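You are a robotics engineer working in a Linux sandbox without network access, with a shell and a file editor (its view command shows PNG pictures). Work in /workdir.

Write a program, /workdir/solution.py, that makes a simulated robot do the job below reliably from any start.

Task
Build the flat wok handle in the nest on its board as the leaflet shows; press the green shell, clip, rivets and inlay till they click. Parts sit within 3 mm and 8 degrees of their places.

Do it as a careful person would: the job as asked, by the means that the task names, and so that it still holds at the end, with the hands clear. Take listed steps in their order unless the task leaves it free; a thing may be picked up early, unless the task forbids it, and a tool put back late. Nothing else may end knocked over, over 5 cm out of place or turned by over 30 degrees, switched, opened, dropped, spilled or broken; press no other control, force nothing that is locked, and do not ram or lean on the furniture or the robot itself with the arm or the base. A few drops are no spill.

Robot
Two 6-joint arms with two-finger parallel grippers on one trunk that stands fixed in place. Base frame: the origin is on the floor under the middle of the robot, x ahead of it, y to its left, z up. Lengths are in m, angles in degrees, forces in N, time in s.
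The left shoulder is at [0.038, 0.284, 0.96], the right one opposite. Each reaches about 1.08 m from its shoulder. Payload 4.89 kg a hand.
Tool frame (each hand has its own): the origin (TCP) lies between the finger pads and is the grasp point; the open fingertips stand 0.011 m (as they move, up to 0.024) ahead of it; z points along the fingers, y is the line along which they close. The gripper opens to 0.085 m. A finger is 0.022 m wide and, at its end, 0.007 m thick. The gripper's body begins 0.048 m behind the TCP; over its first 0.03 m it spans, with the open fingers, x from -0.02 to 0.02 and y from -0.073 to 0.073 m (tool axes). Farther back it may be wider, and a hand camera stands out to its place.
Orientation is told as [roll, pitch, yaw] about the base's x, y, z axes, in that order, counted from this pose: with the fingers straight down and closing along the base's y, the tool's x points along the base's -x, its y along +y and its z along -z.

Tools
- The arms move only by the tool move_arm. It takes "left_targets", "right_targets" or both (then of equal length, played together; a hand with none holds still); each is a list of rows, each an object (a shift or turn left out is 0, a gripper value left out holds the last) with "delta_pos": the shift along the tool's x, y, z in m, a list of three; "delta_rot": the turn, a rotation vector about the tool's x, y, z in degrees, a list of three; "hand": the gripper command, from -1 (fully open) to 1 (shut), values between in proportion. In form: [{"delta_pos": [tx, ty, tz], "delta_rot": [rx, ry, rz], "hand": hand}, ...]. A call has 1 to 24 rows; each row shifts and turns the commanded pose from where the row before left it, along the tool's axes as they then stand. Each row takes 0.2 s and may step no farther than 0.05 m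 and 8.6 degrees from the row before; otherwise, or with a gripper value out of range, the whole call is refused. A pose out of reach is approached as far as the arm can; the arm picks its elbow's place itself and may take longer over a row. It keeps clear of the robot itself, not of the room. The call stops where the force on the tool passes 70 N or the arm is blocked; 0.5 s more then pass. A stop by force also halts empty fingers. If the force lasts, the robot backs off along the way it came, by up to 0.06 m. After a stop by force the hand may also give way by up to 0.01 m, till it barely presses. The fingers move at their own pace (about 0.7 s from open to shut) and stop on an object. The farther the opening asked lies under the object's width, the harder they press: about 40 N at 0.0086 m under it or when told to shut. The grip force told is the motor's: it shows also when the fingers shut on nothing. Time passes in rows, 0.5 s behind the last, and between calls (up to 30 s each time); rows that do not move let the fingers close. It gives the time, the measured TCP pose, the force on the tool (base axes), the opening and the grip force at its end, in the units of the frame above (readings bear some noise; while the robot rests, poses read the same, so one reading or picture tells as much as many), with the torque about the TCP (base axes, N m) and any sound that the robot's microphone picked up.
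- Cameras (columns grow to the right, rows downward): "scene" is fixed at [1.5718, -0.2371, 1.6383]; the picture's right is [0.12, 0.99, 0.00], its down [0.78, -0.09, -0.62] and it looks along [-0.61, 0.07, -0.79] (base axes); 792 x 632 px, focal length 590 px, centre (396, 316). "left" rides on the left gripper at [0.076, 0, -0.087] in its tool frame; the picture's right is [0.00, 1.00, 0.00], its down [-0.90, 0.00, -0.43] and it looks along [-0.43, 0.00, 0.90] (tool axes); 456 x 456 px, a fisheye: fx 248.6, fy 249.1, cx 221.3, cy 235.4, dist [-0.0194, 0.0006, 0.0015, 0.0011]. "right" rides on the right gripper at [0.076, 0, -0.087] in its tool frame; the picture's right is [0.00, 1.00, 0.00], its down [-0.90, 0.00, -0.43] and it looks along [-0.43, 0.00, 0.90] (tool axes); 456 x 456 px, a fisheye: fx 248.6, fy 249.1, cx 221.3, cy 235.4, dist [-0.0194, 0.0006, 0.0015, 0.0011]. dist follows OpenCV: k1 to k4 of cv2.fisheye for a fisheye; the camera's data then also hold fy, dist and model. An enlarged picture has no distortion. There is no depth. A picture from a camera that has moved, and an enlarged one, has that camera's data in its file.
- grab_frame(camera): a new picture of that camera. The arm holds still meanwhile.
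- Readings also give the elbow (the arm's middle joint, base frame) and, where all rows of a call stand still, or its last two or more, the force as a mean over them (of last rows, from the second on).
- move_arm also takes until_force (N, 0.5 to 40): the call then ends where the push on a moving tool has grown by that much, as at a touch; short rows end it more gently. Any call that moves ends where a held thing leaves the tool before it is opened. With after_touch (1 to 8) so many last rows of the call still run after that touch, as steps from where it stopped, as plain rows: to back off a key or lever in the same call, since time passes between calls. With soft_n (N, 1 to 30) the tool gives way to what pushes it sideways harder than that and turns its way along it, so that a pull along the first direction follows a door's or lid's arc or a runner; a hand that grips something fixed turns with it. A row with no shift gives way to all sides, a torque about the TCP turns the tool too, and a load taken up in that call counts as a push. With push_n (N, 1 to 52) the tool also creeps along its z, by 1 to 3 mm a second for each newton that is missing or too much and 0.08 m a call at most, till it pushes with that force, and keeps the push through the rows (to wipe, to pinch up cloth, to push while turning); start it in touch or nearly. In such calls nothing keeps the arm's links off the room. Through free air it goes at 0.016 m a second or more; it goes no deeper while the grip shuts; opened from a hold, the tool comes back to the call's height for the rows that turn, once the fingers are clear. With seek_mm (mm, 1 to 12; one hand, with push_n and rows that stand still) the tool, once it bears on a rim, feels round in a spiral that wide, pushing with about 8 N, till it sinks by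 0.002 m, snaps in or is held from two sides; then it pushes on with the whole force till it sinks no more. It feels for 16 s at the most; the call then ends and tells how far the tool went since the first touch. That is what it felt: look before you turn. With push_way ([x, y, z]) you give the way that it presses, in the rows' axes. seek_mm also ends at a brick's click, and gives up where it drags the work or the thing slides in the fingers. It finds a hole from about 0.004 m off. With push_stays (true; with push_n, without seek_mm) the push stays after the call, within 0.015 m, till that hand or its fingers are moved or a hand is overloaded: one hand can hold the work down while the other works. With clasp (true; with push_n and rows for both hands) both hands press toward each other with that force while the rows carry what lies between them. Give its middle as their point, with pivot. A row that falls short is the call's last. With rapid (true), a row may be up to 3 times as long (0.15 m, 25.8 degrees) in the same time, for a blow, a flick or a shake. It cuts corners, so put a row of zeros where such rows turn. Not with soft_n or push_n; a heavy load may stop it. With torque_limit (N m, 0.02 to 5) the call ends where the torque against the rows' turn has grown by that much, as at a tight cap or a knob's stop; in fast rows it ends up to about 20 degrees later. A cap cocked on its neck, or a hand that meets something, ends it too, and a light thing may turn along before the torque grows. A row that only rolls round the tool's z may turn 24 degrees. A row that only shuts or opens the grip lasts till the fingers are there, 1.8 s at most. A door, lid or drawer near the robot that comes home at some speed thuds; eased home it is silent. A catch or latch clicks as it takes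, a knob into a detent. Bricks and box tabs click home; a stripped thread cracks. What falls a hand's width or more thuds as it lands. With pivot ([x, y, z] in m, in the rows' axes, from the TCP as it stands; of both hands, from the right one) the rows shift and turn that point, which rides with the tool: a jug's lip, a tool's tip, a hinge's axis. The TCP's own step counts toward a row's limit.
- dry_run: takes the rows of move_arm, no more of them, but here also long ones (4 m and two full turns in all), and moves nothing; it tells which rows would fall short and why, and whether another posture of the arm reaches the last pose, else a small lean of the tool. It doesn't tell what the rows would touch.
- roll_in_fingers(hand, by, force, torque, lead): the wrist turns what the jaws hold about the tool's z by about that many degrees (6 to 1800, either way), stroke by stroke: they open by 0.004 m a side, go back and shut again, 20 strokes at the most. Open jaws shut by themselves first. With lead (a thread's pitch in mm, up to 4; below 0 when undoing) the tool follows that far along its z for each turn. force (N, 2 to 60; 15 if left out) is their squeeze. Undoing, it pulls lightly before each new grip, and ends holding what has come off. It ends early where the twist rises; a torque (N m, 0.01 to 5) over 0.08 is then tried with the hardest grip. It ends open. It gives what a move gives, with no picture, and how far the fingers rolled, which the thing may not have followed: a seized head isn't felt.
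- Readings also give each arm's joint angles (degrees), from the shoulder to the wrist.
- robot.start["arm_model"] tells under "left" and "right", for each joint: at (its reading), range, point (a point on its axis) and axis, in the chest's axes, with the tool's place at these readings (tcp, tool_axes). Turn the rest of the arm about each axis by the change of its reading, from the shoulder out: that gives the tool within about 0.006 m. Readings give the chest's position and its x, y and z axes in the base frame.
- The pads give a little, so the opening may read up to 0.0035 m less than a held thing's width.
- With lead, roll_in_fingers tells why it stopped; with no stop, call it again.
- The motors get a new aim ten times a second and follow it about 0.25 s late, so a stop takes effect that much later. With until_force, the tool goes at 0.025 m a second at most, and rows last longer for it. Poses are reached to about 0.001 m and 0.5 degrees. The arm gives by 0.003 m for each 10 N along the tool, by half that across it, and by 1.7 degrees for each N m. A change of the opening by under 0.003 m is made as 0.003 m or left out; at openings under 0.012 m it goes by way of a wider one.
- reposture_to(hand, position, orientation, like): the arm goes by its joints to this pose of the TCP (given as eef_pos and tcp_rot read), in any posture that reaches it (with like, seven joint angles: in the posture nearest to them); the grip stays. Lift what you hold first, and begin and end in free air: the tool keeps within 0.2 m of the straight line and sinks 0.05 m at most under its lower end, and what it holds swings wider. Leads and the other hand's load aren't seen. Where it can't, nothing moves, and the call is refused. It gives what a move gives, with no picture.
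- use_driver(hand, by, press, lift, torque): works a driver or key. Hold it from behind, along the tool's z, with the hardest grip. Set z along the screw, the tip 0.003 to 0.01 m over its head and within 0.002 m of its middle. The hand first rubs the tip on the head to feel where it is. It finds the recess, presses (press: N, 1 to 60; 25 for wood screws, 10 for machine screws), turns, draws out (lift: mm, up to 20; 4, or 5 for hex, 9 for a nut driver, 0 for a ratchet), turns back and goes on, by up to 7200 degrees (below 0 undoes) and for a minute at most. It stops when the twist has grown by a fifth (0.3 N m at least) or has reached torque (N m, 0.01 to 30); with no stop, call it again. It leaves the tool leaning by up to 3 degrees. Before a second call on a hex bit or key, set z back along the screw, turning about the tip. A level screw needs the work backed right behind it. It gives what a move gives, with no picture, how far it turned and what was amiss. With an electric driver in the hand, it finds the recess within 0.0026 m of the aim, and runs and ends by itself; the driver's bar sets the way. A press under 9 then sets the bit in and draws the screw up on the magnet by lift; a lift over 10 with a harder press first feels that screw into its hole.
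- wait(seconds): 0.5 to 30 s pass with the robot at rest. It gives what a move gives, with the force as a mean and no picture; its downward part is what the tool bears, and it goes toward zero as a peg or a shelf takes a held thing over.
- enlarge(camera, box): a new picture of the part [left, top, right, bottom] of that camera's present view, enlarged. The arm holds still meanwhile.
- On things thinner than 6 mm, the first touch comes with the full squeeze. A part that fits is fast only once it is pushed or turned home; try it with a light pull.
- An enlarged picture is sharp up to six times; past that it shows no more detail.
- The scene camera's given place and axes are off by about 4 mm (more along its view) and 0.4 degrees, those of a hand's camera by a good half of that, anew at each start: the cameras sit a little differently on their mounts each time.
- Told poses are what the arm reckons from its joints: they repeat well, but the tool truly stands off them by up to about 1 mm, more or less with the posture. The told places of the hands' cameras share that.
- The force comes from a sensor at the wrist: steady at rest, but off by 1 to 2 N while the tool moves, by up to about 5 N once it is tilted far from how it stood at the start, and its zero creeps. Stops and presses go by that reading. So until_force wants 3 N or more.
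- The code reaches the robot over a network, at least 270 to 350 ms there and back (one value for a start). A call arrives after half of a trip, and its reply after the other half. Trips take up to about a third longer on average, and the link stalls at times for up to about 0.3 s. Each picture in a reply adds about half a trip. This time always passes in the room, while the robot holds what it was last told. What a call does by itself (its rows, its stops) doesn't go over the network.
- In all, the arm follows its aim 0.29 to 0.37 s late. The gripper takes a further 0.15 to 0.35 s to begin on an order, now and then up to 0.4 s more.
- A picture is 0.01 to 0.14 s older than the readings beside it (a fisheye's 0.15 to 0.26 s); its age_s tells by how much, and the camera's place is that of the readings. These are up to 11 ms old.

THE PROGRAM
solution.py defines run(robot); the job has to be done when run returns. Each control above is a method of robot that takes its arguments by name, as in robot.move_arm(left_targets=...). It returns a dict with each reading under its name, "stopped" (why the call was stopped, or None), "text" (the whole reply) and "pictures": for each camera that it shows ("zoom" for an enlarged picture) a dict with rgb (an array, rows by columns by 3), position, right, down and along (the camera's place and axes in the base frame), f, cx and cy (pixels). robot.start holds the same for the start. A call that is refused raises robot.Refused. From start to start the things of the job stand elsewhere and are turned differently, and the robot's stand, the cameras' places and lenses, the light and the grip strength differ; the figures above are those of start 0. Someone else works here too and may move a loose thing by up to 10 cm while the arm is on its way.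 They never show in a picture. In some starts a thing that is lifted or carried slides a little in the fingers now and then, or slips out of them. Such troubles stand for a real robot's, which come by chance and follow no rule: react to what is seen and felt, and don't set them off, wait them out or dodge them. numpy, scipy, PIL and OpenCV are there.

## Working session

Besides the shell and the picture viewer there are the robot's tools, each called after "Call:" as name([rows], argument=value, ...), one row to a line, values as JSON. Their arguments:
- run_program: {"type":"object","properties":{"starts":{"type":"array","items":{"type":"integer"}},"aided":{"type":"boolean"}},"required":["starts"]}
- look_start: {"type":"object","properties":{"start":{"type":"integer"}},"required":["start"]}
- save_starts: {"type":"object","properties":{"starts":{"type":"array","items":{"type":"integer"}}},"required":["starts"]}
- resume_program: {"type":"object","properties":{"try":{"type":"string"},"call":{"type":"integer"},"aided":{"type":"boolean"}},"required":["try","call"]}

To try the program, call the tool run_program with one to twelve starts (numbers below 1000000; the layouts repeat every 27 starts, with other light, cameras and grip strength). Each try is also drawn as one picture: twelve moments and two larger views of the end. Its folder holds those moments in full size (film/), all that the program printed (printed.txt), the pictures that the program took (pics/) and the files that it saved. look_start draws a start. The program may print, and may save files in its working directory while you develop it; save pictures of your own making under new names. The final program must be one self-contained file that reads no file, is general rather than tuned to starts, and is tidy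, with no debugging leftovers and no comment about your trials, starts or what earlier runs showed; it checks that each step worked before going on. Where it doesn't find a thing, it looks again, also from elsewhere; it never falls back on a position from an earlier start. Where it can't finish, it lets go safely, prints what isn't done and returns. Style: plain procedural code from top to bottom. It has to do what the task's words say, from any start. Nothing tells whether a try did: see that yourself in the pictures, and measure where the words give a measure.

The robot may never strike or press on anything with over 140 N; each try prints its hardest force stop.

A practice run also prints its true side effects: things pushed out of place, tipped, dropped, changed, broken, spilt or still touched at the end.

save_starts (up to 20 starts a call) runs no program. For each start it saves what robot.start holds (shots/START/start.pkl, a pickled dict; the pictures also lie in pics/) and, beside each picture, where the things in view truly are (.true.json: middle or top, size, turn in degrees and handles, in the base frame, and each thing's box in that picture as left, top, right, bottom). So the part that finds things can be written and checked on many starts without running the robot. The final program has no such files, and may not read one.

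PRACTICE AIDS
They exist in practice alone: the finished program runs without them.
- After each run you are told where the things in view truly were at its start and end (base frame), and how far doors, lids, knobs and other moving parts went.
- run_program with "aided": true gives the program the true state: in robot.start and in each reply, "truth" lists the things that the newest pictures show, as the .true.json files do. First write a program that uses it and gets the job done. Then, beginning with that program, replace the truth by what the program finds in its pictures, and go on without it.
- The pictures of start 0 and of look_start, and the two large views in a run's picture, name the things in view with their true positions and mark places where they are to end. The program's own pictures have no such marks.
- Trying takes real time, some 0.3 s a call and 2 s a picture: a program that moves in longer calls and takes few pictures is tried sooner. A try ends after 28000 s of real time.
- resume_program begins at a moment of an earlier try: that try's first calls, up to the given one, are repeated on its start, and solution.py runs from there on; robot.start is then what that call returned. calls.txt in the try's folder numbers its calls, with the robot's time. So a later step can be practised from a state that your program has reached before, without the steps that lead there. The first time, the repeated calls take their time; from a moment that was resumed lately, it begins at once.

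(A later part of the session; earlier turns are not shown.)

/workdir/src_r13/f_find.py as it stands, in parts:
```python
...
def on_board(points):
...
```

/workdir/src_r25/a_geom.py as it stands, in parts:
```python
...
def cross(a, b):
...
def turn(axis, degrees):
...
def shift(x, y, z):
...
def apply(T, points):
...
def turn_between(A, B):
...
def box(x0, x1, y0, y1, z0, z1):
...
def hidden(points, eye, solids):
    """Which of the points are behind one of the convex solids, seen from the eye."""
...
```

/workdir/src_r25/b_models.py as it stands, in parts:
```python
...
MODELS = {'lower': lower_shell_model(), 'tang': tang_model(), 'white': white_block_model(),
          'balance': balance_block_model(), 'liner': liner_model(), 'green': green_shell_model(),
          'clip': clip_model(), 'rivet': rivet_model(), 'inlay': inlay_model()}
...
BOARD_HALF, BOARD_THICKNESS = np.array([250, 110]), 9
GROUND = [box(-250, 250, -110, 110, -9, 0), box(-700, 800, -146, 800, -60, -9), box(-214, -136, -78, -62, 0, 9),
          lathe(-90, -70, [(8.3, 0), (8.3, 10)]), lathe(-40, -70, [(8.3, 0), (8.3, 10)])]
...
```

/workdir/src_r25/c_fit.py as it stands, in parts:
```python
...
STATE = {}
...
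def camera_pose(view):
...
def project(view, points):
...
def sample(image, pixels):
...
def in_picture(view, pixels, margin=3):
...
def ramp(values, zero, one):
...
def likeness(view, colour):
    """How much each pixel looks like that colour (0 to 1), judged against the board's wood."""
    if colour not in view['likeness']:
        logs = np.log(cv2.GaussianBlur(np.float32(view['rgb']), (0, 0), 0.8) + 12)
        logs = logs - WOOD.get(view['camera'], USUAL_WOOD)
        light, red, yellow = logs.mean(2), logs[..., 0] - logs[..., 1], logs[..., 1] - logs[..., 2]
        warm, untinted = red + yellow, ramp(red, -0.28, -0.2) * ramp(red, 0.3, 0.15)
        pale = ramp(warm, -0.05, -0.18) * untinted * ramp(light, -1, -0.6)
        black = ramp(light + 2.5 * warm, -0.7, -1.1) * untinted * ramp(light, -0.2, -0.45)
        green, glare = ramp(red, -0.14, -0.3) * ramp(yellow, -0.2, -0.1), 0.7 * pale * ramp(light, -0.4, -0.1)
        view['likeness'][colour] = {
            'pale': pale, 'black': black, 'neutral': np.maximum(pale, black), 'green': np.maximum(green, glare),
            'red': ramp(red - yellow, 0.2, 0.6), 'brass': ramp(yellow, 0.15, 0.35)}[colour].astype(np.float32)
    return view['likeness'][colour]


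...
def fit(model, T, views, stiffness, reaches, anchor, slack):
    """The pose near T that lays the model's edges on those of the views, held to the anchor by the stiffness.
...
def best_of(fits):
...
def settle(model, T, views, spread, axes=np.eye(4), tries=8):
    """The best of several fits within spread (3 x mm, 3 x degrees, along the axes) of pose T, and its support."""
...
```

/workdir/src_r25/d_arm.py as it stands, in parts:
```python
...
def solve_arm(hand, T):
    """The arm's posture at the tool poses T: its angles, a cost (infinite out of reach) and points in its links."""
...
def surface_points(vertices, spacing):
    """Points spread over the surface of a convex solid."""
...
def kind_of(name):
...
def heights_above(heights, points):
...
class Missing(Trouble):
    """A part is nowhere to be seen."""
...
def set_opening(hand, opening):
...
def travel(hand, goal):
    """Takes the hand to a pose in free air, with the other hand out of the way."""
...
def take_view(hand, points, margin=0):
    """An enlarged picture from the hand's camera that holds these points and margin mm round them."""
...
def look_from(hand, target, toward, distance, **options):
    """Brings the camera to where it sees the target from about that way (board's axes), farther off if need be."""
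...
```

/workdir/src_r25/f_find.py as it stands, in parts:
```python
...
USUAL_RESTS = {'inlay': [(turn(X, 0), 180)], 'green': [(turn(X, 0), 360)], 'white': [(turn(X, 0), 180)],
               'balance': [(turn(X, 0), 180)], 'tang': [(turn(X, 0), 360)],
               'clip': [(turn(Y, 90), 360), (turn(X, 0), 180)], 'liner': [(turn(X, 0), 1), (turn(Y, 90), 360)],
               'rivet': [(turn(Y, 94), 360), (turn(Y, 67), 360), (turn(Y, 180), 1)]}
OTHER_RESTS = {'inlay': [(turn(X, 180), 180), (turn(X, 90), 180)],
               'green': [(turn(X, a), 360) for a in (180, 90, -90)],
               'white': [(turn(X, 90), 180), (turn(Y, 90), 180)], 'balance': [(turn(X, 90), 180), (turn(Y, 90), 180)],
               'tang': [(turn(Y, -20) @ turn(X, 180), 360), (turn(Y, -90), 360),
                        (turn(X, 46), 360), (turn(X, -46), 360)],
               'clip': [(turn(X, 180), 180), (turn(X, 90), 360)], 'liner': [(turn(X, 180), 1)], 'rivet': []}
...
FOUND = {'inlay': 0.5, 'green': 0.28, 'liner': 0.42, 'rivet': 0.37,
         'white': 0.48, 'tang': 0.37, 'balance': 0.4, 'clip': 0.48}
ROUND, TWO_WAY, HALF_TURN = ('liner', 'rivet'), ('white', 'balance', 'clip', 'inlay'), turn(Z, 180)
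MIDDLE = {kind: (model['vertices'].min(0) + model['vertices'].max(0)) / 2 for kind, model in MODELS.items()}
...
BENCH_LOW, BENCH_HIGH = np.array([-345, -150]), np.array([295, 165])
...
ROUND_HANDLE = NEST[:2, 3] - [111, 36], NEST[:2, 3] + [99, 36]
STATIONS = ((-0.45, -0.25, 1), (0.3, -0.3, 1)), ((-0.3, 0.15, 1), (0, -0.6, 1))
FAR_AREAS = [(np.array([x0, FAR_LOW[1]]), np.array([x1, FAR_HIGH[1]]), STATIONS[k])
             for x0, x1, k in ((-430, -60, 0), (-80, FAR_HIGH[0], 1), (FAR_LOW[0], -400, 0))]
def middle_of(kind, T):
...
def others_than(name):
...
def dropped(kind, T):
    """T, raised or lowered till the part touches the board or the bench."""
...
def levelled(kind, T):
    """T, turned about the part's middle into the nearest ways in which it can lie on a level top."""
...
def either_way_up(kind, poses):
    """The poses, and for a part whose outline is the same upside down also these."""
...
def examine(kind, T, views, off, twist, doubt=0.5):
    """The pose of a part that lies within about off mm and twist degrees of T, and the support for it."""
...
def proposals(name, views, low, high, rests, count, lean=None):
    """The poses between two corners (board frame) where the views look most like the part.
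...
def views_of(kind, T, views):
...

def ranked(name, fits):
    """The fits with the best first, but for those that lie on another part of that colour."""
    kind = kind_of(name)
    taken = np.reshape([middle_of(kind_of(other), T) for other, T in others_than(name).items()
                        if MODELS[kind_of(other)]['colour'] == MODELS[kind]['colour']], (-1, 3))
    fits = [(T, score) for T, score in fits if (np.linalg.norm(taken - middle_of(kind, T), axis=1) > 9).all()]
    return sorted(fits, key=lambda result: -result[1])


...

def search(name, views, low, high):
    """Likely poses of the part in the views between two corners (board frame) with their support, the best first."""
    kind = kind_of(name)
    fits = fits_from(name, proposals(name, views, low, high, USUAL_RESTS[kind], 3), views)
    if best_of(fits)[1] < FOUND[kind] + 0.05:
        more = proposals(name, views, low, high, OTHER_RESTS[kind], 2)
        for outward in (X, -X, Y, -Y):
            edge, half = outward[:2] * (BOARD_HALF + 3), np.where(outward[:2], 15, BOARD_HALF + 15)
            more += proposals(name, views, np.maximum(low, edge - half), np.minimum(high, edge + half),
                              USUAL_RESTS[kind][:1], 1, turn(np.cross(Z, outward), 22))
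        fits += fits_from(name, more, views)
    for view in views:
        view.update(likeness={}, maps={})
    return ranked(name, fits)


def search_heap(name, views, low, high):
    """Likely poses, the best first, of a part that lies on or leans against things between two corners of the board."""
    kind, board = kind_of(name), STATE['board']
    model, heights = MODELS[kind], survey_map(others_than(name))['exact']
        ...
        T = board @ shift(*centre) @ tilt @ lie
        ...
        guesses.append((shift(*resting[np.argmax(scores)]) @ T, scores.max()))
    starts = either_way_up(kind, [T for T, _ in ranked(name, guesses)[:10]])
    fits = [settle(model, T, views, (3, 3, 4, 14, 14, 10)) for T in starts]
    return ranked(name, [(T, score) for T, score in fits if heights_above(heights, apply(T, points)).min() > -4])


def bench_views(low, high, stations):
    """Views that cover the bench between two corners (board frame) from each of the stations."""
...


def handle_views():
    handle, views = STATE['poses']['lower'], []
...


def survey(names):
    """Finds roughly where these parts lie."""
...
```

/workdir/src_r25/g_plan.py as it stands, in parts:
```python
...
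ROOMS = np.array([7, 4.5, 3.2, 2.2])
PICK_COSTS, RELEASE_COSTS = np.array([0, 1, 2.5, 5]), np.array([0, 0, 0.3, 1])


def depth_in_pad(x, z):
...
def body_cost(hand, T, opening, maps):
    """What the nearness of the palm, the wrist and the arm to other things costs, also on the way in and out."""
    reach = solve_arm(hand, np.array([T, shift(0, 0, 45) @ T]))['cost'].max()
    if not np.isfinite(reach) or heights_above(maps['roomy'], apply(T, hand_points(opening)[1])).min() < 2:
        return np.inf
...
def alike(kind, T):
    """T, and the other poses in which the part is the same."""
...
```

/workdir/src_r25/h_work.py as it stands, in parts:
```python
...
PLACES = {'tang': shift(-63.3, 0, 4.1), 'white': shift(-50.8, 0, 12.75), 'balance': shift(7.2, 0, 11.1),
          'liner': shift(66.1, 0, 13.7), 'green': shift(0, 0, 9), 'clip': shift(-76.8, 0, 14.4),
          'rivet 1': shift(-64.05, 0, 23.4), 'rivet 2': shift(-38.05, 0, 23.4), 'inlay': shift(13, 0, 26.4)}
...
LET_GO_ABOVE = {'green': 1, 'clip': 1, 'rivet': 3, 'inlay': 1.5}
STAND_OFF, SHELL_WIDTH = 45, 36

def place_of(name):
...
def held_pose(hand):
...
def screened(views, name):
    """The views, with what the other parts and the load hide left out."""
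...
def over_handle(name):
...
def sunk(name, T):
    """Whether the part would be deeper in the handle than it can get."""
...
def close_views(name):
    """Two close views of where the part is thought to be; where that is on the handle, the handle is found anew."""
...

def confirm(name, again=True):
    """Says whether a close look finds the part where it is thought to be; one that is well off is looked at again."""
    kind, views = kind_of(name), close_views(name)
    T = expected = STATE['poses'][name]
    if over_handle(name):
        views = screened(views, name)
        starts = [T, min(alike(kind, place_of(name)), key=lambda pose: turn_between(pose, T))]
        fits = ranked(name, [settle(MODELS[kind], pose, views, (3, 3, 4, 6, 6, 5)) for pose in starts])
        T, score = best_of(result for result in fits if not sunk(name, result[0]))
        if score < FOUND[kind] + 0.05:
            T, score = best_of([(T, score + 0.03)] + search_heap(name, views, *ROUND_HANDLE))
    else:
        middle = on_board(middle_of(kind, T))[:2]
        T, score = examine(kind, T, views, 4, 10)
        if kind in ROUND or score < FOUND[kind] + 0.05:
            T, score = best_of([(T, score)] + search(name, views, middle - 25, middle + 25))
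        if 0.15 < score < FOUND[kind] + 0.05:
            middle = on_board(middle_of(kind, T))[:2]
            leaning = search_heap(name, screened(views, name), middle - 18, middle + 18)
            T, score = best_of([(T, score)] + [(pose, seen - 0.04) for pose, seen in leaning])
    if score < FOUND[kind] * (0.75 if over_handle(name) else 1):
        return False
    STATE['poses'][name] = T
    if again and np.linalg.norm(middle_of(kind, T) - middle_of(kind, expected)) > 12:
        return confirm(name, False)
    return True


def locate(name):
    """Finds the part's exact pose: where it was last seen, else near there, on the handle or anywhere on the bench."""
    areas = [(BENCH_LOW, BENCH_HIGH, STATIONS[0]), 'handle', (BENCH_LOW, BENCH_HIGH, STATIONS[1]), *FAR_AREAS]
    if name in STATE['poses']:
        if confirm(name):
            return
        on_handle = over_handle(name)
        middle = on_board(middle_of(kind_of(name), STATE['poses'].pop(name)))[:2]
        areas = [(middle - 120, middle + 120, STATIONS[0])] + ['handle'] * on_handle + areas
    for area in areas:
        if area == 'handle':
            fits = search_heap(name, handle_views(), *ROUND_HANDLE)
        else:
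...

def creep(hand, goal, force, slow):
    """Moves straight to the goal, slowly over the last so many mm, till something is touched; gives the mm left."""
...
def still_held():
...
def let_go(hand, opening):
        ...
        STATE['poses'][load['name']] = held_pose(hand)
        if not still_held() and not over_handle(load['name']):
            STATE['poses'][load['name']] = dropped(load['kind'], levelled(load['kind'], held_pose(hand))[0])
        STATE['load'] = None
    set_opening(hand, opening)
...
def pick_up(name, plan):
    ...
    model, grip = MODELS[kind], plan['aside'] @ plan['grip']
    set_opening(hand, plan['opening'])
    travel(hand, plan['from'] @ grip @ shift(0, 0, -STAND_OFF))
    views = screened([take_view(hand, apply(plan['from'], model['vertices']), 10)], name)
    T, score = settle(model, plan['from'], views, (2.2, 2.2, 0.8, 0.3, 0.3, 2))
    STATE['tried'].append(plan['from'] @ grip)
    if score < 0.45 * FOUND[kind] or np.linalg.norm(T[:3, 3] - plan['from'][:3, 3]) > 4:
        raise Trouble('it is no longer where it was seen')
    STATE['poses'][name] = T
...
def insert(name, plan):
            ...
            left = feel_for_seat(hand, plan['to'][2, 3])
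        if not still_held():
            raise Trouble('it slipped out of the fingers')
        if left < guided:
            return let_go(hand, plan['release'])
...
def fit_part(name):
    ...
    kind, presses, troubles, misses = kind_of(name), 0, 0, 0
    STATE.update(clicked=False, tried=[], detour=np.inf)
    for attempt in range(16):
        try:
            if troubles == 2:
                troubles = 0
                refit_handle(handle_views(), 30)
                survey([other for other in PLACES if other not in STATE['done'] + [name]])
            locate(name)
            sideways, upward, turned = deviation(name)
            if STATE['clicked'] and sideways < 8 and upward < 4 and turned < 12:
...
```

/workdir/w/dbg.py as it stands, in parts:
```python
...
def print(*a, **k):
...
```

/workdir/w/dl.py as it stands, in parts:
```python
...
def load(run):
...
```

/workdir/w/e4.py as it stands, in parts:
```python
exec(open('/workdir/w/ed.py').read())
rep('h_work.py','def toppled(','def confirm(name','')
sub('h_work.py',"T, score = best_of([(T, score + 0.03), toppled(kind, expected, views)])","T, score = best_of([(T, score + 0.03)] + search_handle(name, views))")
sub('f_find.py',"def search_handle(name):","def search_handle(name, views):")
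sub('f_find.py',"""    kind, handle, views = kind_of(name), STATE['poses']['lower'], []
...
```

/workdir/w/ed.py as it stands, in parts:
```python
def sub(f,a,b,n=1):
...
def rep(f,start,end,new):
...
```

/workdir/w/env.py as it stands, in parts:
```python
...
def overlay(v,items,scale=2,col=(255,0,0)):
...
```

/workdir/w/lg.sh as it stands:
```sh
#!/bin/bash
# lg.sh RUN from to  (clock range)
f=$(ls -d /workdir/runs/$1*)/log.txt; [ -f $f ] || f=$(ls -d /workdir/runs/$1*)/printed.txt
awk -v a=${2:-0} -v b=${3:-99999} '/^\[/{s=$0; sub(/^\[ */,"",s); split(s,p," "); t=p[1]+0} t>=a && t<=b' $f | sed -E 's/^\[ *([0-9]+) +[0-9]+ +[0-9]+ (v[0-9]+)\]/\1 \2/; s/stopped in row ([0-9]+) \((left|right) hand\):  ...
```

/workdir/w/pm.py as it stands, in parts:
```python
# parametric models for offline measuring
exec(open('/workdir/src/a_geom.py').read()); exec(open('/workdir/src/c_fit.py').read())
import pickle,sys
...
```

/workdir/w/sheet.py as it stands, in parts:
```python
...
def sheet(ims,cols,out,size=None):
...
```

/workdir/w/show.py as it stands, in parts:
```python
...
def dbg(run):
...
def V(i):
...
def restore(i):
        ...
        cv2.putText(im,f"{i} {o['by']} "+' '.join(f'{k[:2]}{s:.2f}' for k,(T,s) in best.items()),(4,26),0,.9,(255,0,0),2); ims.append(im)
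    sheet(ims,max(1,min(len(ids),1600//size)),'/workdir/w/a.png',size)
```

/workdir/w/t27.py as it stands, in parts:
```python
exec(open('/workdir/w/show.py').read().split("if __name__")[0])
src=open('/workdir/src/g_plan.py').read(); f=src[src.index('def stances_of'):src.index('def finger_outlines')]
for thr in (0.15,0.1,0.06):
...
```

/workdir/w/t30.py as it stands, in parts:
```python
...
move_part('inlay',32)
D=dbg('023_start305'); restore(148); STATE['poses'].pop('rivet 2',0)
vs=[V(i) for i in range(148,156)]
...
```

Call:
resume_program(try="025_start310", call=301)

```text
start 310: the program ran to its end; ended at 616 s after 5 calls; force stops 0; side effects: none; picture: runs/027_start310/film.png
truly, at the start (base frame, m): bracket tang middle [0.799, -0.06, 0.772], turned -172.0 degrees; white heat block middle [0.68, 0.045, 0.765], turned 58.0 degrees; balance block middle [0.786, 0.036, 0.766], turned 78.0 degrees; brass hole liner middle [0.892, -0.048, 0.769], turned -28.0 degrees; green upper shell middle [0.953, -0.185, 0.767], turned 123.0 degrees; steel neck clip middle [0.63, 0.077, 0.762], turned 117.0 degrees; black push rivet middle [0.586, 0.001, 0.765], turned 107.0 degrees; black push rivet middle [0.975, -0.106, 0.765], turned -85.0 degrees; red grip inlay middle [0.643, -0.021, 0.771], turned -45.0 degrees; wok handle middle [0.744, 0.376, 0.759], turned -39.0 degrees; black lower shell middle [0.873, -0.216, 0.766], turned -45.0 degrees; handle parts board middle [0.817, -0.095, 0.759], turned -45.0 degrees; ring-handled wok middle [0.706, 0.587, 0.825], turned -23.0 degrees; speckled riveted wok middle [0.722, 0.577, 0.806], turned -21.0 degrees; speckled wok middle [0.947, 0.237, 0.794], turned -29.0 degrees
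truly, at the end (base frame, m): bracket tang middle [0.83, -0.17, 0.776], turned -45.0 degrees; white heat block middle [0.839, -0.179, 0.772], turned -46.0 degrees; brass hole liner middle [0.921, -0.262, 0.773], turned 163.0 degrees; green upper shell middle [0.874, -0.215, 0.776], turned -46.0 degrees; steel neck clip middle [0.693, -0.004, 0.764], turned -29.0 degrees; black push rivet middle [0.59, 0.002, 0.765], turned 26.0 degrees; black push rivet middle [0.979, -0.106, 0.765], turned -4.0 degrees; red grip inlay middle [0.644, -0.021, 0.771], turned -45.0 degrees; handle parts board middle [0.817, -0.095, 0.759], turned -45.0 degrees; black lower shell middle [0.874, -0.215, 0.766], turned -46.0 degrees; speckled wok middle [0.947, 0.237, 0.794], turned -29.0 degrees; screwdriver middle [0.929, 0.261, 0.773], turned 51.0 degrees; wok handle middle [0.744, 0.376, 0.759], turned -39.0 degrees; patterned rag middle [1.027, 0.077, 0.752], its own corners [[0.989, 0.019, 0.755], [0.969, 0.049, 0.753], [1.063, 0.131, 0.753], [1.084, 0.101, 0.755]], 41% lying open; eye bolt middle [1.086, -0.053, 0.791], turned -45.0 degrees; eye bolt middle [1.115, -0.07, 0.796], turned -45.0 degrees
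clock: 616.3
left_eef_pos: [0.4227, 0.4815, 1.0915]
left_tcp_rot: [0.0, 0.1, -0.4]
left_wrist_force: [-1.0, 0.0, -0.1]
left_moment: [0.0, -0.12, -0.01]
left_width: 0.0853
left_grasp_force: 0.2
left_joint angles: [-30.9, -20.4, 0.0, 114.0, 93.5, 90.1, -31.3]
left_elbow: [-0.0641, 0.3381, 1.358]
right_eef_pos: [0.6775, 0.0371, 0.8059]
right_tcp_rot: [-1.2, 57.7, 91.1]
right_wrist_force: [0.1, -0.8, -1.9]
right_moment: [-0.24, -0.02, 0.03]
right_width: 0.0548
right_grasp_force: 0.1
right_joint angles: [38.8, 85.2, 0.0, 3.7, 45.8, 133.0, -35.3]
right_elbow: [0.3859, -0.1492, 0.9961]
right hand out of reach, approached as far as the arm can: row 12 (row 12: joint 3 at its end (1 is at the shoulder); short by 0.018 m and 4.0 degrees)
right joints allow a turn about the tool's z of: [210.0, -140.0]
chest position: [0.0001, -0.0001, 0.9601]
chest axes: [[1.0, 0.0, 0.0], [0.0, 1.0, 0.0], [0.0, 0.0, 1.0]]
err (7.6 11.4 9.3)(-2.2 -2.3 2.1)
(747.0 -51.7 831.8) (15.1 10.9 10.5 -16.3) 0.0
(712.6 -59.5 829.5) (16.8 13.8 5.7 -18.3) 0.0
(680.6 -66.9 827.2) (18.6 16.6 1.0 -20.2) 0.0
(652.9 -72.8 824.9) (20.6 19.3 -3.8 -21.9) 0.0
(630.9 -76.0 822.6) (22.7 22.1 -8.4 -23.4) 0.0
(615.6 -75.5 820.2) (24.9 24.9 -13.0 -24.9) 0.0
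(607.8 -70.8 817.9) (27.2 27.7 -17.6 -26.2) 0.0
(607.5 -61.3 815.6) (29.6 30.6 -22.1 -27.6) 0.0
(614.2 -46.8 813.3) (31.9 33.5 -26.6 -29.0) 0.0
(627.0 -27.8 811.0) (34.0 36.4 -31.2 -30.5) 0.0
(644.7 -4.7 808.6) (36.1 39.2 -35.8 -32.1) 0.0
(665.6 21.6 806.3) (38.0 42.0 -40.6 -33.9) 1.0
(687.8 49.9 804.0) (39.7 44.6 -45.5 -35.9) inf
done 6
```

```bash
cd /workdir && cat > w/e1.py <<'E'
exec(open('/workdir/w/ed.py').read())
# reach at the stand-off
sub('g_plan.py',"""    reach = solve_arm(hand, np.array([T, shift(0, 0, 45) @ T]))['cost'].max()
""","""    reach = solve_arm(hand, np.array([T, shift(0, 0, STAND_OFF) @ T, T @ shift(0, 0, -STAND_OFF)]))['cost'].max()
""")
sub('g_plan.py',"""PICK_COSTS, RELEASE_COSTS = np.array([0, 1, 2.5, 5]), np.array([0, 0, 0.3, 1])
""","""PICK_COSTS, RELEASE_COSTS = np.array([0, 1, 2.5, 5]), np.array([0, 0, 0.3, 1])
STAND_OFF = 45
""")
sub('h_work.py',"STAND_OFF, SHELL_WIDTH = 45, 36","SHELL_WIDTH = 36")
sub('h_work.py',"""    STATE['tried'].append(plan['from'] @ grip)
""","")
sub('h_work.py',"""    set_opening(hand, plan['opening'])
    travel(hand, plan['from'] @ grip""","""    STATE['tried'].append(plan['from'] @ grip)
    set_opening(hand, plan['opening'])
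    travel(hand, plan['from'] @ grip""")
# colour inside the outline
sub('c_fit.py',"""        black = ramp(light + 2.5""","""        bright = (0.5 + 0.5 * ramp(warm, -0.05, -0.18)) * untinted * ramp(light, -0.75, -0.35)
        black = ramp(light + 2.5""")
sub('c_fit.py',"""            'pale': pale, 'black': black, 'neutral': np.maximum(pale, black), 'green': np.maximum(green, glare),
            'red': ramp(red - yellow, 0.2, 0.6), 'brass': ramp(yellow, 0.15, 0.35)}[colour].astype(np.float32)
""","""            'pale': pale, 'bright': bright, 'black': black, 'neutral': np.maximum(pale, black),
            'green': np.maximum(green, glare), 'red': ramp(red - yellow, 0.2, 0.6), 'brass': ramp(yellow, 0.15, 0.35)
        }[colour].astype(np.float32)
""")
sub('f_find.py',"""ROUND, TWO_WAY,""","""# The colour that a part shows inside its outline, and the share of it that leaves no doubt.
FILLS = {'inlay': ('red', 0.55), 'green': ('green', 0.55), 'liner': ('brass', 0.55), 'rivet': ('black', 0.5),
         'white': ('bright', 0.7), 'tang': ('bright', 0.7), 'balance': ('bright', 0.7), 'clip': ('bright', 0.35)}
CORES = {kind: np.vstack([0.85 * surface_points(v, 4) + 0.15 * v.mean(0) for v in model['solids']])
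         for kind, model in MODELS.items()}
ROUND, TWO_WAY,""")
rep('f_find.py','def ranked(','def search(','''def credit(kind, T, views):
    """How far (0 to 1) the part's colour fills its outline at pose T, as it doesn't on edges of other things."""
    (colour, enough), points = FILLS[kind], apply(T, CORES[kind])
    found = total = 0
    for view in views:
        pixels = project(view, points)
        shown = in_picture(view, pixels) & ~hidden(points, camera_pose(view)[:3, 3], view['screens'])
        found, total = found + sample(likeness(view, colour), pixels[None])[0] @ shown, total + shown.sum()
    return ramp(found / (total + 5), 0.4 * enough, enough)


def ranked(name, fits, views):
    """The fits, weighed by their colour, with the best first, but for those that lie on another part of that colour."""
    kind = kind_of(name)
    taken = np.reshape([middle_of(kind_of(other), T) for other, T in others_than(name).items()
                        if MODELS[kind_of(other)]['colour'] == MODELS[kind]['colour']], (-1, 3))
    fits = [(T, score * credit(kind, T, views)) for T, score in fits
            if (np.linalg.norm(taken - middle_of(kind, T), axis=1) > 9).all()]
    return sorted(fits, key=lambda result: -result[1])


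''')
rep('f_find.py','def search(','def search_heap(','''def search(name, views, low, high):
    """Likely poses of the part in the views between two corners (board frame) with their support, the best first."""
    kind = kind_of(name)
    starts = proposals(name, views, low, high, USUAL_RESTS[kind], 3)
    fits = [examine(kind, T, views_of(kind, T, views), 3, 10, 0.3) for T in starts]
    if best_of(ranked(name, fits, views))[1] < FOUND[kind] + 0.05:
        starts = proposals(name, views, low, high, OTHER_RESTS[kind], 2)
        for outward in (X, -X, Y, -Y):
            edge, half = outward[:2] * (BOARD_HALF + 3), np.where(outward[:2], 15, BOARD_HALF + 15)
            starts += proposals(name, views, np.maximum(low, edge - half), np.minimum(high, edge + half),
                                USUAL_RESTS[kind][:1], 1, turn(np.cross(Z, outward), 22))
        fits += [examine(kind, T, views_of(kind, T, views), 3, 10, 0.3) for T in starts]
    fits = ranked(name, fits, views)
    for view in views:
        view.update(likeness={}, maps={})
    return fits


''')
sub('f_find.py',"""    starts = either_way_up(kind, [T for T, _ in ranked(name, guesses)[:10]])
    fits = [settle(model, T, views, (3, 3, 4, 14, 14, 10)) for T in starts]
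    return ranked(name, [(T, score) for T, score in fits if heights_above(heights, apply(T, points)).min() > -4])
""","""    starts = either_way_up(kind, [T for T, _ in ranked(name, guesses, views)[:10]])
    fits = [settle(model, T, views, (3, 3, 4, 14, 14, 10)) for T in starts]
    return ranked(name, [fit for fit in fits if heights_above(heights, apply(fit[0], points)).min() > -4], views)
""".replace('fit for fit in','result for result in').replace('fit[0]','result[0]').replace("    return ranked(name, [result for result in fits if heights_above(heights, apply(result[0], points)).min() > -4], views)\n","    fits = [(T, score) for T, score in fits if heights_above(heights, apply(T, points)).min() > -4]\n    return ranked(name, fits, views)\n"))
rep('f_find.py','def bench_views(','def survey(','''def hand_for(point):
    return 'left' if point[1] > 150 else 'right'


def bench_views(low, high, stations):
    """Views that cover the bench between two corners (board frame) from each of the stations."""
    board, views = STATE['board'], []
    centre = apply(board, [*(low + high) / 2, 0])
    counts = np.ceil((high - low) / 245).astype(int)
    size = (high - low) / counts
    for toward in stations:
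        look_from(hand_for(centre), centre, toward, 430, rays=(0, 8), facing=board[:3, 1])
        for tile in np.ndindex(*counts):
            (x0, y0), (x1, y1) = low + size * tile - 4, low + size * tile + size + 4
            views.append(take_view(hand_for(centre), apply(board, box(x0, x1, y0, y1, 0, 0))))
    return views


def heap_views(low, high):
    """Two nearer views of all that lies between two corners (board frame)."""
    corners, views = apply(STATE['board'], box(low[0], high[0], low[1], high[1], 0, 14)), []
    centre = corners.mean(0)
    for toward in ((-0.3, -0.3, 1), (0.3, 0.1, 1)):
        look_from(hand_for(centre), centre, toward, 240)
        views.append(take_view(hand_for(centre), corners, 17))
    return views


''')
sub('h_work.py','handle_views()','heap_views(*ROUND_HANDLE)',0)
rep('h_work.py','def confirm(','def creep(','''def confirm(name, again=True):
    """Says whether a close look finds the part where it is thought to be; one that is well off is looked at again."""
    kind, views = kind_of(name), close_views(name)
    T = expected = STATE['poses'][name]
    middle, on_handle, clear = on_board(middle_of(kind, T))[:2], over_handle(name), screened(views, name)
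    area = ROUND_HANDLE if on_handle else (middle - 25, middle + 25)
    if on_handle:
        starts = [T, min(alike(kind, place_of(name)), key=lambda pose: turn_between(pose, T))]
        fits = ranked(name, [settle(MODELS[kind], pose, clear, (3, 3, 4, 6, 6, 5)) for pose in starts], clear)
        T, score = best_of(result for result in fits if not sunk(name, result[0]))
    else:
        T, score = examine(kind, T, views, 4, 10)
        score *= credit(kind, T, views)
        if kind in ROUND or score < FOUND[kind] + 0.05:
            T, score = best_of([(T, score)] + search(name, views, *area))
    if score < FOUND[kind] + 0.05:
        heaped = [(pose, seen - 0.04) for pose, seen in search_heap(name, clear, *area) if seen > FOUND[kind]]
        T, score = best_of([(T, score)] + heaped)
    if score < FOUND[kind] * (0.75 if on_handle else 1):
        return False
    STATE['poses'][name] = T
    if again and np.linalg.norm(middle_of(kind, T) - middle_of(kind, expected)) > 12:
        return confirm(name, False)
    return True


def forget(name):
    """Gives up the part's pose, but for the spot round which to look for it first."""
    if name in STATE['poses']:
        STATE['last seen'] = on_board(middle_of(kind_of(name), STATE['poses'].pop(name)))[:2]


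def one_confirmed(name, fits):
    """Says whether a close look finds the part at one of the two best fits."""
    for T, score in fits[:2]:
        STATE['poses'][name] = T
        if score > 0.2 and confirm(name):
            return True
        del STATE['poses'][name]
    return False


def found_flat(name, low, high, stations):
    return one_confirmed(name, search(name, bench_views(low, high, stations), low, high))


def found_heaped(name, low, high):
    return one_confirmed(name, search_heap(name, heap_views(low, high), low, high))


def locate(name):
    """Finds the part's exact pose: where it is thought to be, else flat on the bench, in its place or on a heap."""
    if name in STATE['poses'] and confirm(name):
        return
    forget(name)
    spot = STATE['last seen']
    loose = [on_board(apply(T, MODELS[kind_of(other)]['vertices']))[:, :2] for other, T in STATE['poses'].items()
             if not over_handle(other) and kind_of(other) not in ROUND]
    found = (found_flat(name, spot - 120, spot + 120, STATIONS[0])
             or found_flat(name, BENCH_LOW, BENCH_HIGH, STATIONS[0])
             or one_confirmed(name, [(place_of(name), 1)])
             or found_heaped(name, *ROUND_HANDLE)
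             or found_heaped(name, spot - 60, spot + 60)
             or any(found_flat(name, *area) for area in [(BENCH_LOW, BENCH_HIGH, STATIONS[1])] + FAR_AREAS)
             or any(found_heaped(name, corners.min(0) - 15, corners.max(0) + 15) for corners in loose + FIXTURES))
    if not found:
        raise Missing('it was not found')


''')
sub('h_work.py',"""        if not still_held() and not over_handle(load['name']):
            STATE['poses'][load['name']] = dropped(load['kind'], levelled(load['kind'], held_pose(hand))[0])
""","""        if not still_held():
            forget(load['name'])
""")
sub('h_work.py',"""    STATE.update(clicked=False, tried=[], detour=np.inf)
""","""    STATE.update({'clicked': False, 'tried': [], 'detour': np.inf, 'last seen': np.zeros(2)})
""")
sub('h_work.py',"""                troubles = 0
                refit_handle""","""                troubles = 0
                forget(name)
                refit_handle""")
sub('f_find.py',"""STATIONS = ""","""FIXTURES = [np.vstack(GROUND[2:])[:, :2]]
STATIONS = """)
E
python w/e1.py && w/mk.sh && awk 'length>120' src/*.py
```

```text
2027 solution.py
```

```bash
cd /workdir && cat > w/e2.py <<'E'
exec(open('/workdir/w/ed.py').read())
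sub('h_work.py',"""                forget(name)
                refit_handle""","""                refit_handle""")
sub('h_work.py',"""if other not in STATE['done'] + [name]])
""","""if other not in STATE['done'] + [name]])
                forget(name)
""")
E
python w/e2.py; cat > w/t34.py <<'E'
exec(open('/workdir/w/show.py').read().split("if __name__")[0])
import multiprocessing as mp
def fill(kind,T,views):
    (colour, enough), points = FILLS[kind], apply(T, CORES[kind]); found=total=0
    for view in views:
        pixels = project(view, points)
        shown = in_picture(view, pixels) & ~hidden(points, camera_pose(view)[:3, 3], view['screens'])
        found, total = found + sample(likeness(view, colour), pixels[None])[0] @ shown, total + shown.sum()
    return found/(total+5)
def one(run):
    D=dbg(run); out=[]; Vs=D['V']
    ids=[i for i,o in enumerate(Vs[:26]) if o['by']=='bench_views'][:12]
    vs=[V(i) for i in ids]; P=Vs[ids[-1]+1]['before']['poses']
    for n,T in P.items():
        if n!='lower': out.append((run,'bench',ids[0],kind_of(n),fill(kind_of(n),T,vs)))
    # close views
    i=0
    while i<len(Vs)-1:
        if Vs[i]['by']!='close_views': i+=1; continue
        j=i
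        while j<len(Vs) and Vs[j]['by']=='close_views' and j<i+4 and not (j==i+2 and np.allclose(Vs[i]['told'][:3,3],Vs[i+1]['told'][:3,3],atol=3)==False): j+=1
        use=[i,i+1] if j-i==2 else [i,i+2]
        if j<len(Vs) and j-i in(2,4):
            restore(j); done=Vs[i]['before']['done']; n=[p for p in PLACES if p not in done][0]
            if n in STATE['poses'] and not np.allclose(STATE['poses'][n],Vs[i]['before']['poses'][n]):
                STATE['load']=None; vs=[V(k) for k in use]
                if j-i==4: vs=screened(vs,n)
                out.append((run,'close' if j-i==2 else 'handle',i,kind_of(n),fill(kind_of(n),STATE['poses'][n],vs)))
        i=j
    return out
runs=[r.split('/')[3] for r in sorted(glob.glob('/workdir/runs/02[35]_start*/dbg.pkl')+glob.glob('/workdir/runs/01[679]_start*/dbg.pkl'))]
with mp.Pool(2) as p: R=sum(p.map(one,runs),[])
for w in('bench','close','handle'):
  for k in FILLS:
    r=sorted((round(float(x[4]),2),x[0][1:3]+x[0][-4:],x[2]) for x in R if x[1]==w and x[3]==k)
    if r: print(w,k,len(r),np.percentile([x[0] for x in r],[5,25,50]),r[:6])
E
time python w/t34.py
```

```text
bench inlay 45 [0.88 0.91 0.92] [(0.87, '23t303', 10), (0.88, '17t201', 10), (0.88, '19t225', 10), (0.89, '17t105', 10), (0.89, '17t107', 10), (0.89, '19t228', 10)]
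bench green 45 [0.71 0.75 0.76] [(0.69, '16rt96', 10), (0.7, '19t223', 10), (0.71, '16rt95', 10), (0.72, '17t104', 10), (0.72, '25t317', 10), (0.73, '17t105', 10)]
bench liner 45 [0.79 0.82 0.92] [(0.74, '25t310', 10), (0.75, '19t229', 10), (0.79, '17t202', 10), (0.8, '16rt93', 10), (0.8, '17t104', 10), (0.8, '19t228', 10)]
bench rivet 90 [0.7  0.79 0.83] [(0.68, '23t308', 10), (0.69, '16t100', 10), (0.69, '17t105', 10), (0.69, '23t302', 10), (0.7, '16rt96', 10), (0.71, '17t110', 10)]
bench white 45 [0.88 0.9  0.92] [(0.84, '25t317', 10), (0.87, '16rt97', 10), (0.88, '23t304', 10), (0.89, '16rt99', 10), (0.89, '16t103', 10), (0.89, '17t107', 10)]
bench tang 45 [0.74 0.86 0.9 ] [(0.7, '19t227', 10), (0.72, '23t308', 10), (0.74, '16t100', 10), (0.74, '23t303', 10), (0.77, '25t316', 10), (0.78, '17t118', 10)]
bench balance 45 [0.86 0.91 0.94] [(0.85, '17t140', 10), (0.86, '16rt96', 10), (0.86, '25t312', 10), (0.86, '25t316', 10), (0.87, '16t100', 10), (0.87, '23t302', 10)]
bench clip 45 [0.55 0.64 0.68] [(0.41, '25t317', 10), (0.49, '16t102', 10), (0.55, '23t303', 10), (0.55, '25t318', 10), (0.57, '16rt96', 10), (0.57, '25t312', 10)]
close inlay 52 [0.72 0.82 0.85] [(0.64, '23t301', 157), (0.71, '23t301', 139), (0.71, '23t301', 207), (0.72, '23t301', 123), (0.72, '23t301', 245), (0.72, '23t301', 261)]
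close green 143 [0.77 0.81 0.83] [(0.65, '25t317', 69), (0.75, '16rt97', 59), (0.75, '19t223', 114), (0.75, '25t313', 94), (0.76, '23t301', 60), (0.77, '16rt93', 63)]
close liner 55 [0.88 0.97 0.98] [(0.85, '25t310', 64), (0.85, '25t313', 63), (0.87, '25t313', 61), (0.88, '16rt97', 50), (0.92, '19t227', 59), (0.92, '25t313', 82)]
close rivet 190 [0.63 0.85 0.91] [(0.01, '23t305', 198), (0.25, '19t225', 148), (0.26, '25t312', 127), (0.27, '17t110', 92), (0.28, '19t226', 373), (0.31, '19t225', 286)]
close white 57 [0.86 0.87 0.88] [(0.76, '19t223', 39), (0.85, '19t228', 31), (0.86, '16t100', 32), (0.86, '17t104', 33), (0.86, '19t226', 31), (0.86, '19t230', 39)]
close tang 52 [0.8  0.86 0.87] [(0.74, '19t227', 22), (0.79, '17t140', 22), (0.79, '23t302', 22), (0.8, '23t303', 22), (0.8, '23t308', 22), (0.83, '19t226', 22)]
close balance 52 [0.87 0.91 0.92] [(0.0, '25t316', 70), (0.49, '25t316', 54), (0.86, '25t316', 47), (0.87, '16t102', 41), (0.88, '25t318', 45), (0.89, '16rt99', 40)]
close clip 119 [0.51 0.57 0.62] [(0.31, '17t105', 70), (0.34, '19t228', 83), (0.48, '16t100', 69), (0.48, '19t230', 111), (0.5, '23t305', 76), (0.5, '25t312', 83)]
handle inlay 59 [0.24 0.81 0.84] [(0.16, '19t229', 174), (0.19, '19t229', 224), (0.23, '19t229', 313), (0.24, '19t229', 267), (0.24, '19t229', 317), (0.25, '19t229', 290)]
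handle liner 54 [0.78 0.87 0.9 ] [(0.73, '25t317', 62), (0.77, '19t223', 102), (0.78, '16rt98', 54), (0.78, '23t309', 55), (0.83, '19t223', 110), (0.84, '16t103', 55)]
handle rivet 156 [0.71 0.75 0.78] [(0.54, '23t305', 246), (0.55, '23t305', 128), (0.57, '23t305', 178), (0.67, '23t302', 114), (0.7, '17t110', 128), (0.7, '23t306', 152)]
handle white 52 [0.84 0.87 0.89] [(0.2, '25t312', 34), (0.75, '19t223', 35), (0.84, '17t140', 36), (0.84, '25t310', 45), (0.84, '25t317', 43), (0.85, '16rt97', 36)]
handle tang 50 [0.31 0.82 0.83] [(0.16, '25t314', 25), (0.19, '25t314', 29), (0.3, '25t314', 58), (0.33, '25t314', 49), (0.33, '25t314', 53), (0.81, '16rt99', 27)]
handle balance 119 [0.05 0.15 0.24] [(0.02, '25t316', 199), (0.04, '25t316', 99), (0.04, '25t316', 123), (0.04, '25t316', 128), (0.05, '25t316', 80), (0.05, '25t316', 175)]
handle clip 92 [0.48 0.66 0.69] [(0.42, '19t226', 122), (0.44, '17t203', 86), (0.45, '16rt97', 77), (0.46, '17t140', 84), (0.47, '17t202', 115), (0.49, '19t217', 115)]
real	1m38.338s
user	2m47.063s
sys	0m12.905s
```

```bash
cd /workdir && cat > w/t35.py <<'E'
exec(open('/workdir/w/show.py').read().split("if __name__")[0])
ims=[]
for run,i in(('023_start305',198),('019_start225',148),('025_start312',127),('017_start110',92),('019_start226',373),('019_start225',286)):
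    dbg(run); restore(i+2); n=[p for p in PLACES if p not in STATE['done']][0]
    for k in(i,i+1):
        im=overlay(V(k),[('rivet',STATE['poses'][n])],1.5); cv2.putText(im,f'{run} {k}',(4,26),0,.9,(255,0,0),2); ims.append(im)
sheet(ims,4,'/workdir/w/a.png',380)
E
python w/t35.py
```

```text
(no output)
```

View /workdir/w/a.png

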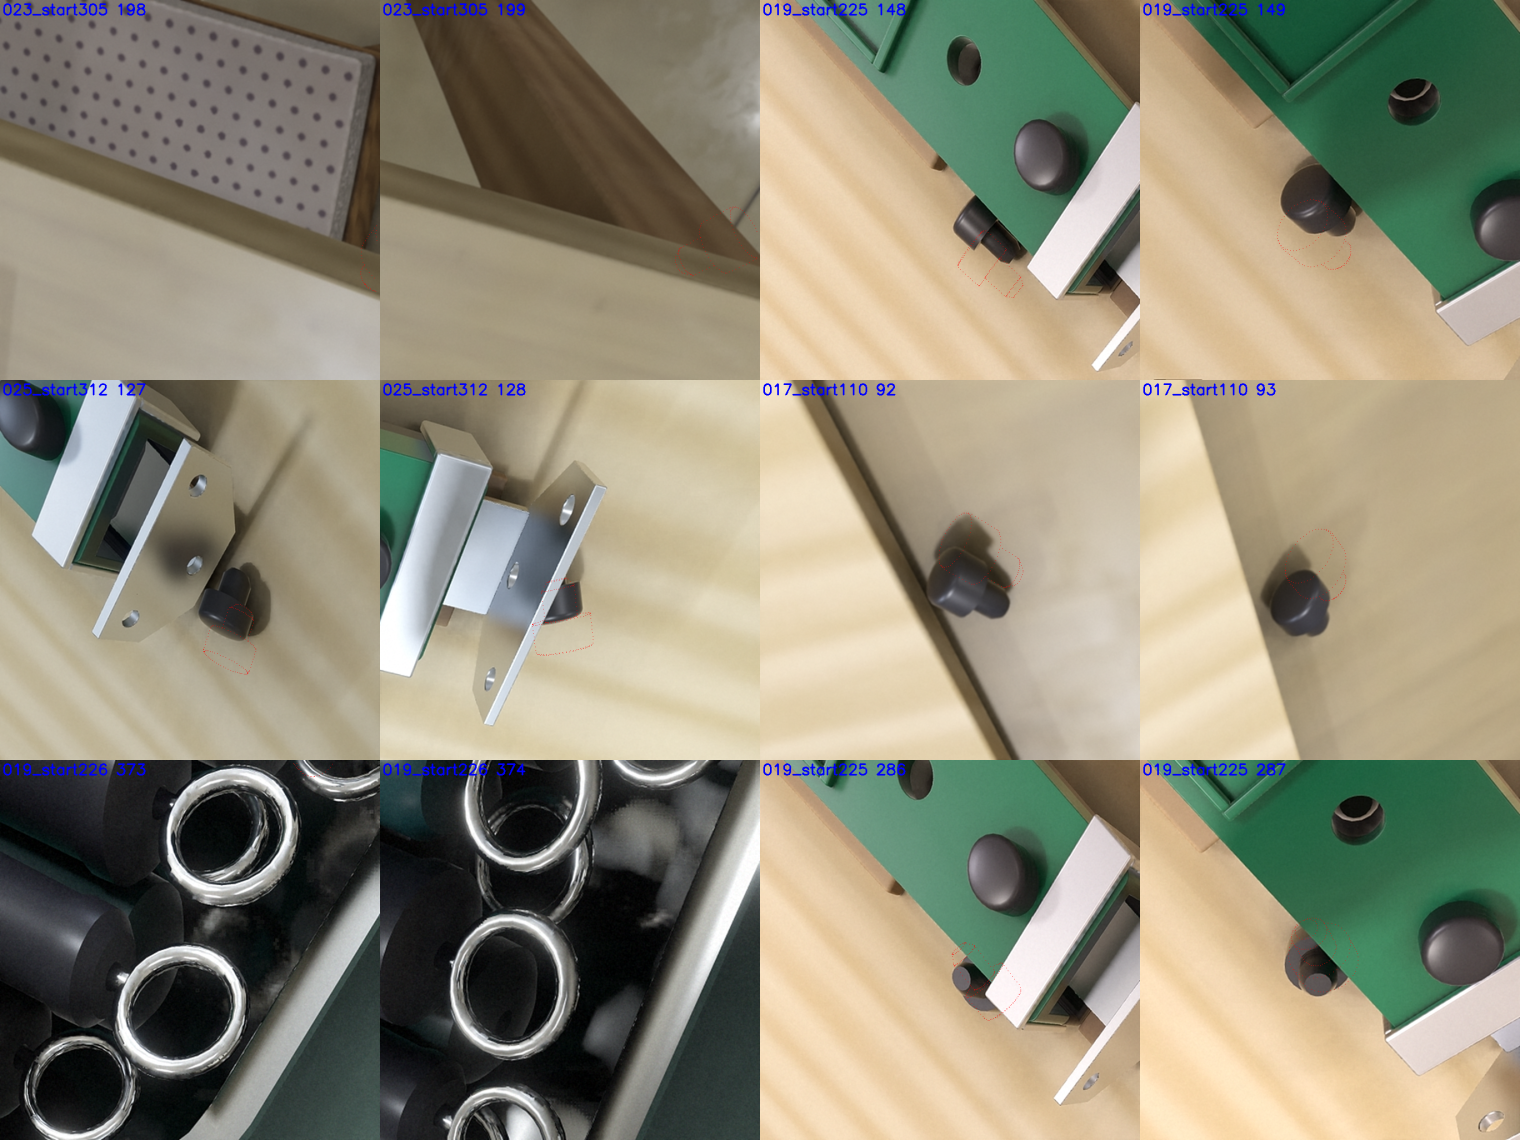

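```bash
cd /workdir && for s in 311 314 315 316; do echo "== $s"; W=150 w/lg.sh 025_start$s | grep -A7 -m3 -E 'DROP (balance|tang)' | grep -vE 'plan|handle 0' | head -16; done; time python w/mock.py
```

```text
== 311
196 v44 DROP balance 5 8
199 v0 !! The balance block: it slipped out of the fingers.
207 v48 HEAP balance [('(93.0 -52.1 28.0)', '16', '0.49'), ('(126.2 -49.3 20.8)', '45', '0.47'), ('(125.9 -49.5 21.6)', '44', '0.46')]
226 v52 HEAP balance [('(125.5 -51.8 14.6)', '7', '0.61'), ('(122.0 -52.2 16.3)', '4', '0.59'), ('(124.6 -46.0 15.1)', '46', '0.47')]
== 314
124 v25 DROP tang 7 12
127 v0 !! The bracket tang: it slipped out of the fingers.
135 v29 HEAP tang [('(74.2 -47.8 29.5)', '99', '0.37'), ('(71.3 -54.1 44.9)', '86', '0.27'), ('(70.5 -51.5 29.2)', '49', '0.17')]
170 v33 HEAP tang [('(121.4 -50.6 27.5)', '105', '0.38'), ('(116.8 -32.3 44.2)', '69', '0.32'), ('(118.8 -58.4 45.6)', '73', '0.29')]
--
612 v103 DROP balance 11 13
616 v0 !! The balance block: it slipped out of the fingers.
624 v107 HEAP balance [('(166.7 -48.6 21.0)', '45', '0.48'), ('(139.7 -48.4 20.6)', '43', '0.44'), ('(139.8 -48.5 20.8)', '138', '0.44')]
643 v111 HEAP balance [('(169.7 -52.9 24.1)', '47', '0.46'), ('(158.2 -52.4 22.8)', '48', '0.40'), ('(158.3 -52.4 22.7)', '48', '0.39')]
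== 315
204 v43 DROP balance 9 12
208 v0 !! The balance block: it slipped out of the fingers.
216 v47 HEAP balance [('(169.7 -49.2 20.2)', '45', '0.53'), ('(166.6 -48.2 20.6)', '46', '0.49'), ('(143.0 -54.2 30.0)', '50', '0.46')]
237 v51 confirm balance True 0.50 misfit (37.0 11.1 47.9)(36.2 -7.3 11.1)
== 316
231 v50 DROP balance 14 24
235 v0 !! The balance block: it slipped out of the fingers.
242 v52 confirm balance False 06 (108.0 47.9 6.4) tilt 0
261 v56 HEAP balance [('(206.8 122.8 6.0)', '49', '0.36'), ('(182.3 138.9 8.7)', '116', '0.33'), ('(186.9 137.1 15.2)', '109', '0.30')]
261 v56 confirm balance False 0.36 (200.9 119.1 6.3) tilt 94
279 v58 HEAP balance [('(176.1 140.9 2.1)', '67', '0.40'), ('(175.5 140.7 3.6)', '115', '0.37'), ('(176.2 138.5 8.7)', '109', '0.35')]
279 v58 confirm balance False 0.40 (204.0 122.8 2.5) tilt 30
316 v72 HEAP balance [('(-191.9 -81.1 32.7)', '69', '0.32'), ('(-192.3 -81.3 32.7)', '110', '0.31'), ('(-186.7 -78.8 25.8)', '80', '0.30')]
Still running in the background as job /tmp/bash_jobs.1000/76fdaceee021 (pid 10084)./workdir/src/c_fit.py:204: RuntimeWarning: divide by zero encountered in divide
  x, y = np.int32(x / z), np.int32(y / z)
/workdir/src/c_fit.py:204: RuntimeWarning: invalid value encountered in cast
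  x, y = np.int32(x / z), np.int32(y / z)
```

```bash
cd /workdir && cat /tmp/bash_jobs.1000/76fdaceee021/stdout | tail -12; kill -- -$(cat /tmp/bash_jobs.1000/76fdaceee021/pid); cat > w/e3.py <<'E'
exec(open('/workdir/w/ed.py').read())
sub('c_fit.py',"x, y = np.int32(x / z), np.int32(y / z)","x, y = np.int32([x, y] / np.maximum(z, 1))")
E
python - <<'E'
import numpy as np,time
x,y,z=np.float32(np.random.rand(3,40,3000)*100+1)
t=time.time()
for _ in range(200): a,b=np.int32(x/z),np.int32(y/z)
print(time.time()-t);t=time.time()
for _ in range(200): a,b=np.int32([x,y]/np.maximum(z,1))
print(time.time()-t);t=time.time()
for _ in range(200): 
    w=np.maximum(z,1); a,b=np.int32(x/w),np.int32(y/w)
print(time.time()-t)
E
```

```text
208 v0 !! The balance block: it slipped out of the fingers.
216 v47 HEAP balance [('(169.7 -49.2 20.2)', '45', '0.53'), ('(166.6 -48.2 20.6)', '46', '0.49'), ('(143.0 -54.2 30.0)', '50', '0.46')]
237 v51 confirm balance True 0.50 misfit (37.0 11.1 47.9)(36.2 -7.3 11.1)
== 316
231 v50 DROP balance 14 24
235 v0 !! The balance block: it slipped out of the fingers.
242 v52 confirm balance False 06 (108.0 47.9 6.4) tilt 0
261 v56 HEAP balance [('(206.8 122.8 6.0)', '49', '0.36'), ('(182.3 138.9 8.7)', '116', '0.33'), ('(186.9 137.1 15.2)', '109', '0.30')]
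261 v56 confirm balance False 0.36 (200.9 119.1 6.3) tilt 94
279 v58 HEAP balance [('(176.1 140.9 2.1)', '67', '0.40'), ('(175.5 140.7 3.6)', '115', '0.37'), ('(176.2 138.5 8.7)', '109', '0.35')]
279 v58 confirm balance False 0.40 (204.0 122.8 2.5) tilt 30
316 v72 HEAP balance [('(-191.9 -81.1 32.7)', '69', '0.32'), ('(-192.3 -81.3 32.7)', '110', '0.31'), ('(-186.7 -78.8 25.8)', '80', '0.30')]
0.04757285118103027
0.07980036735534668
0.06568026542663574
```

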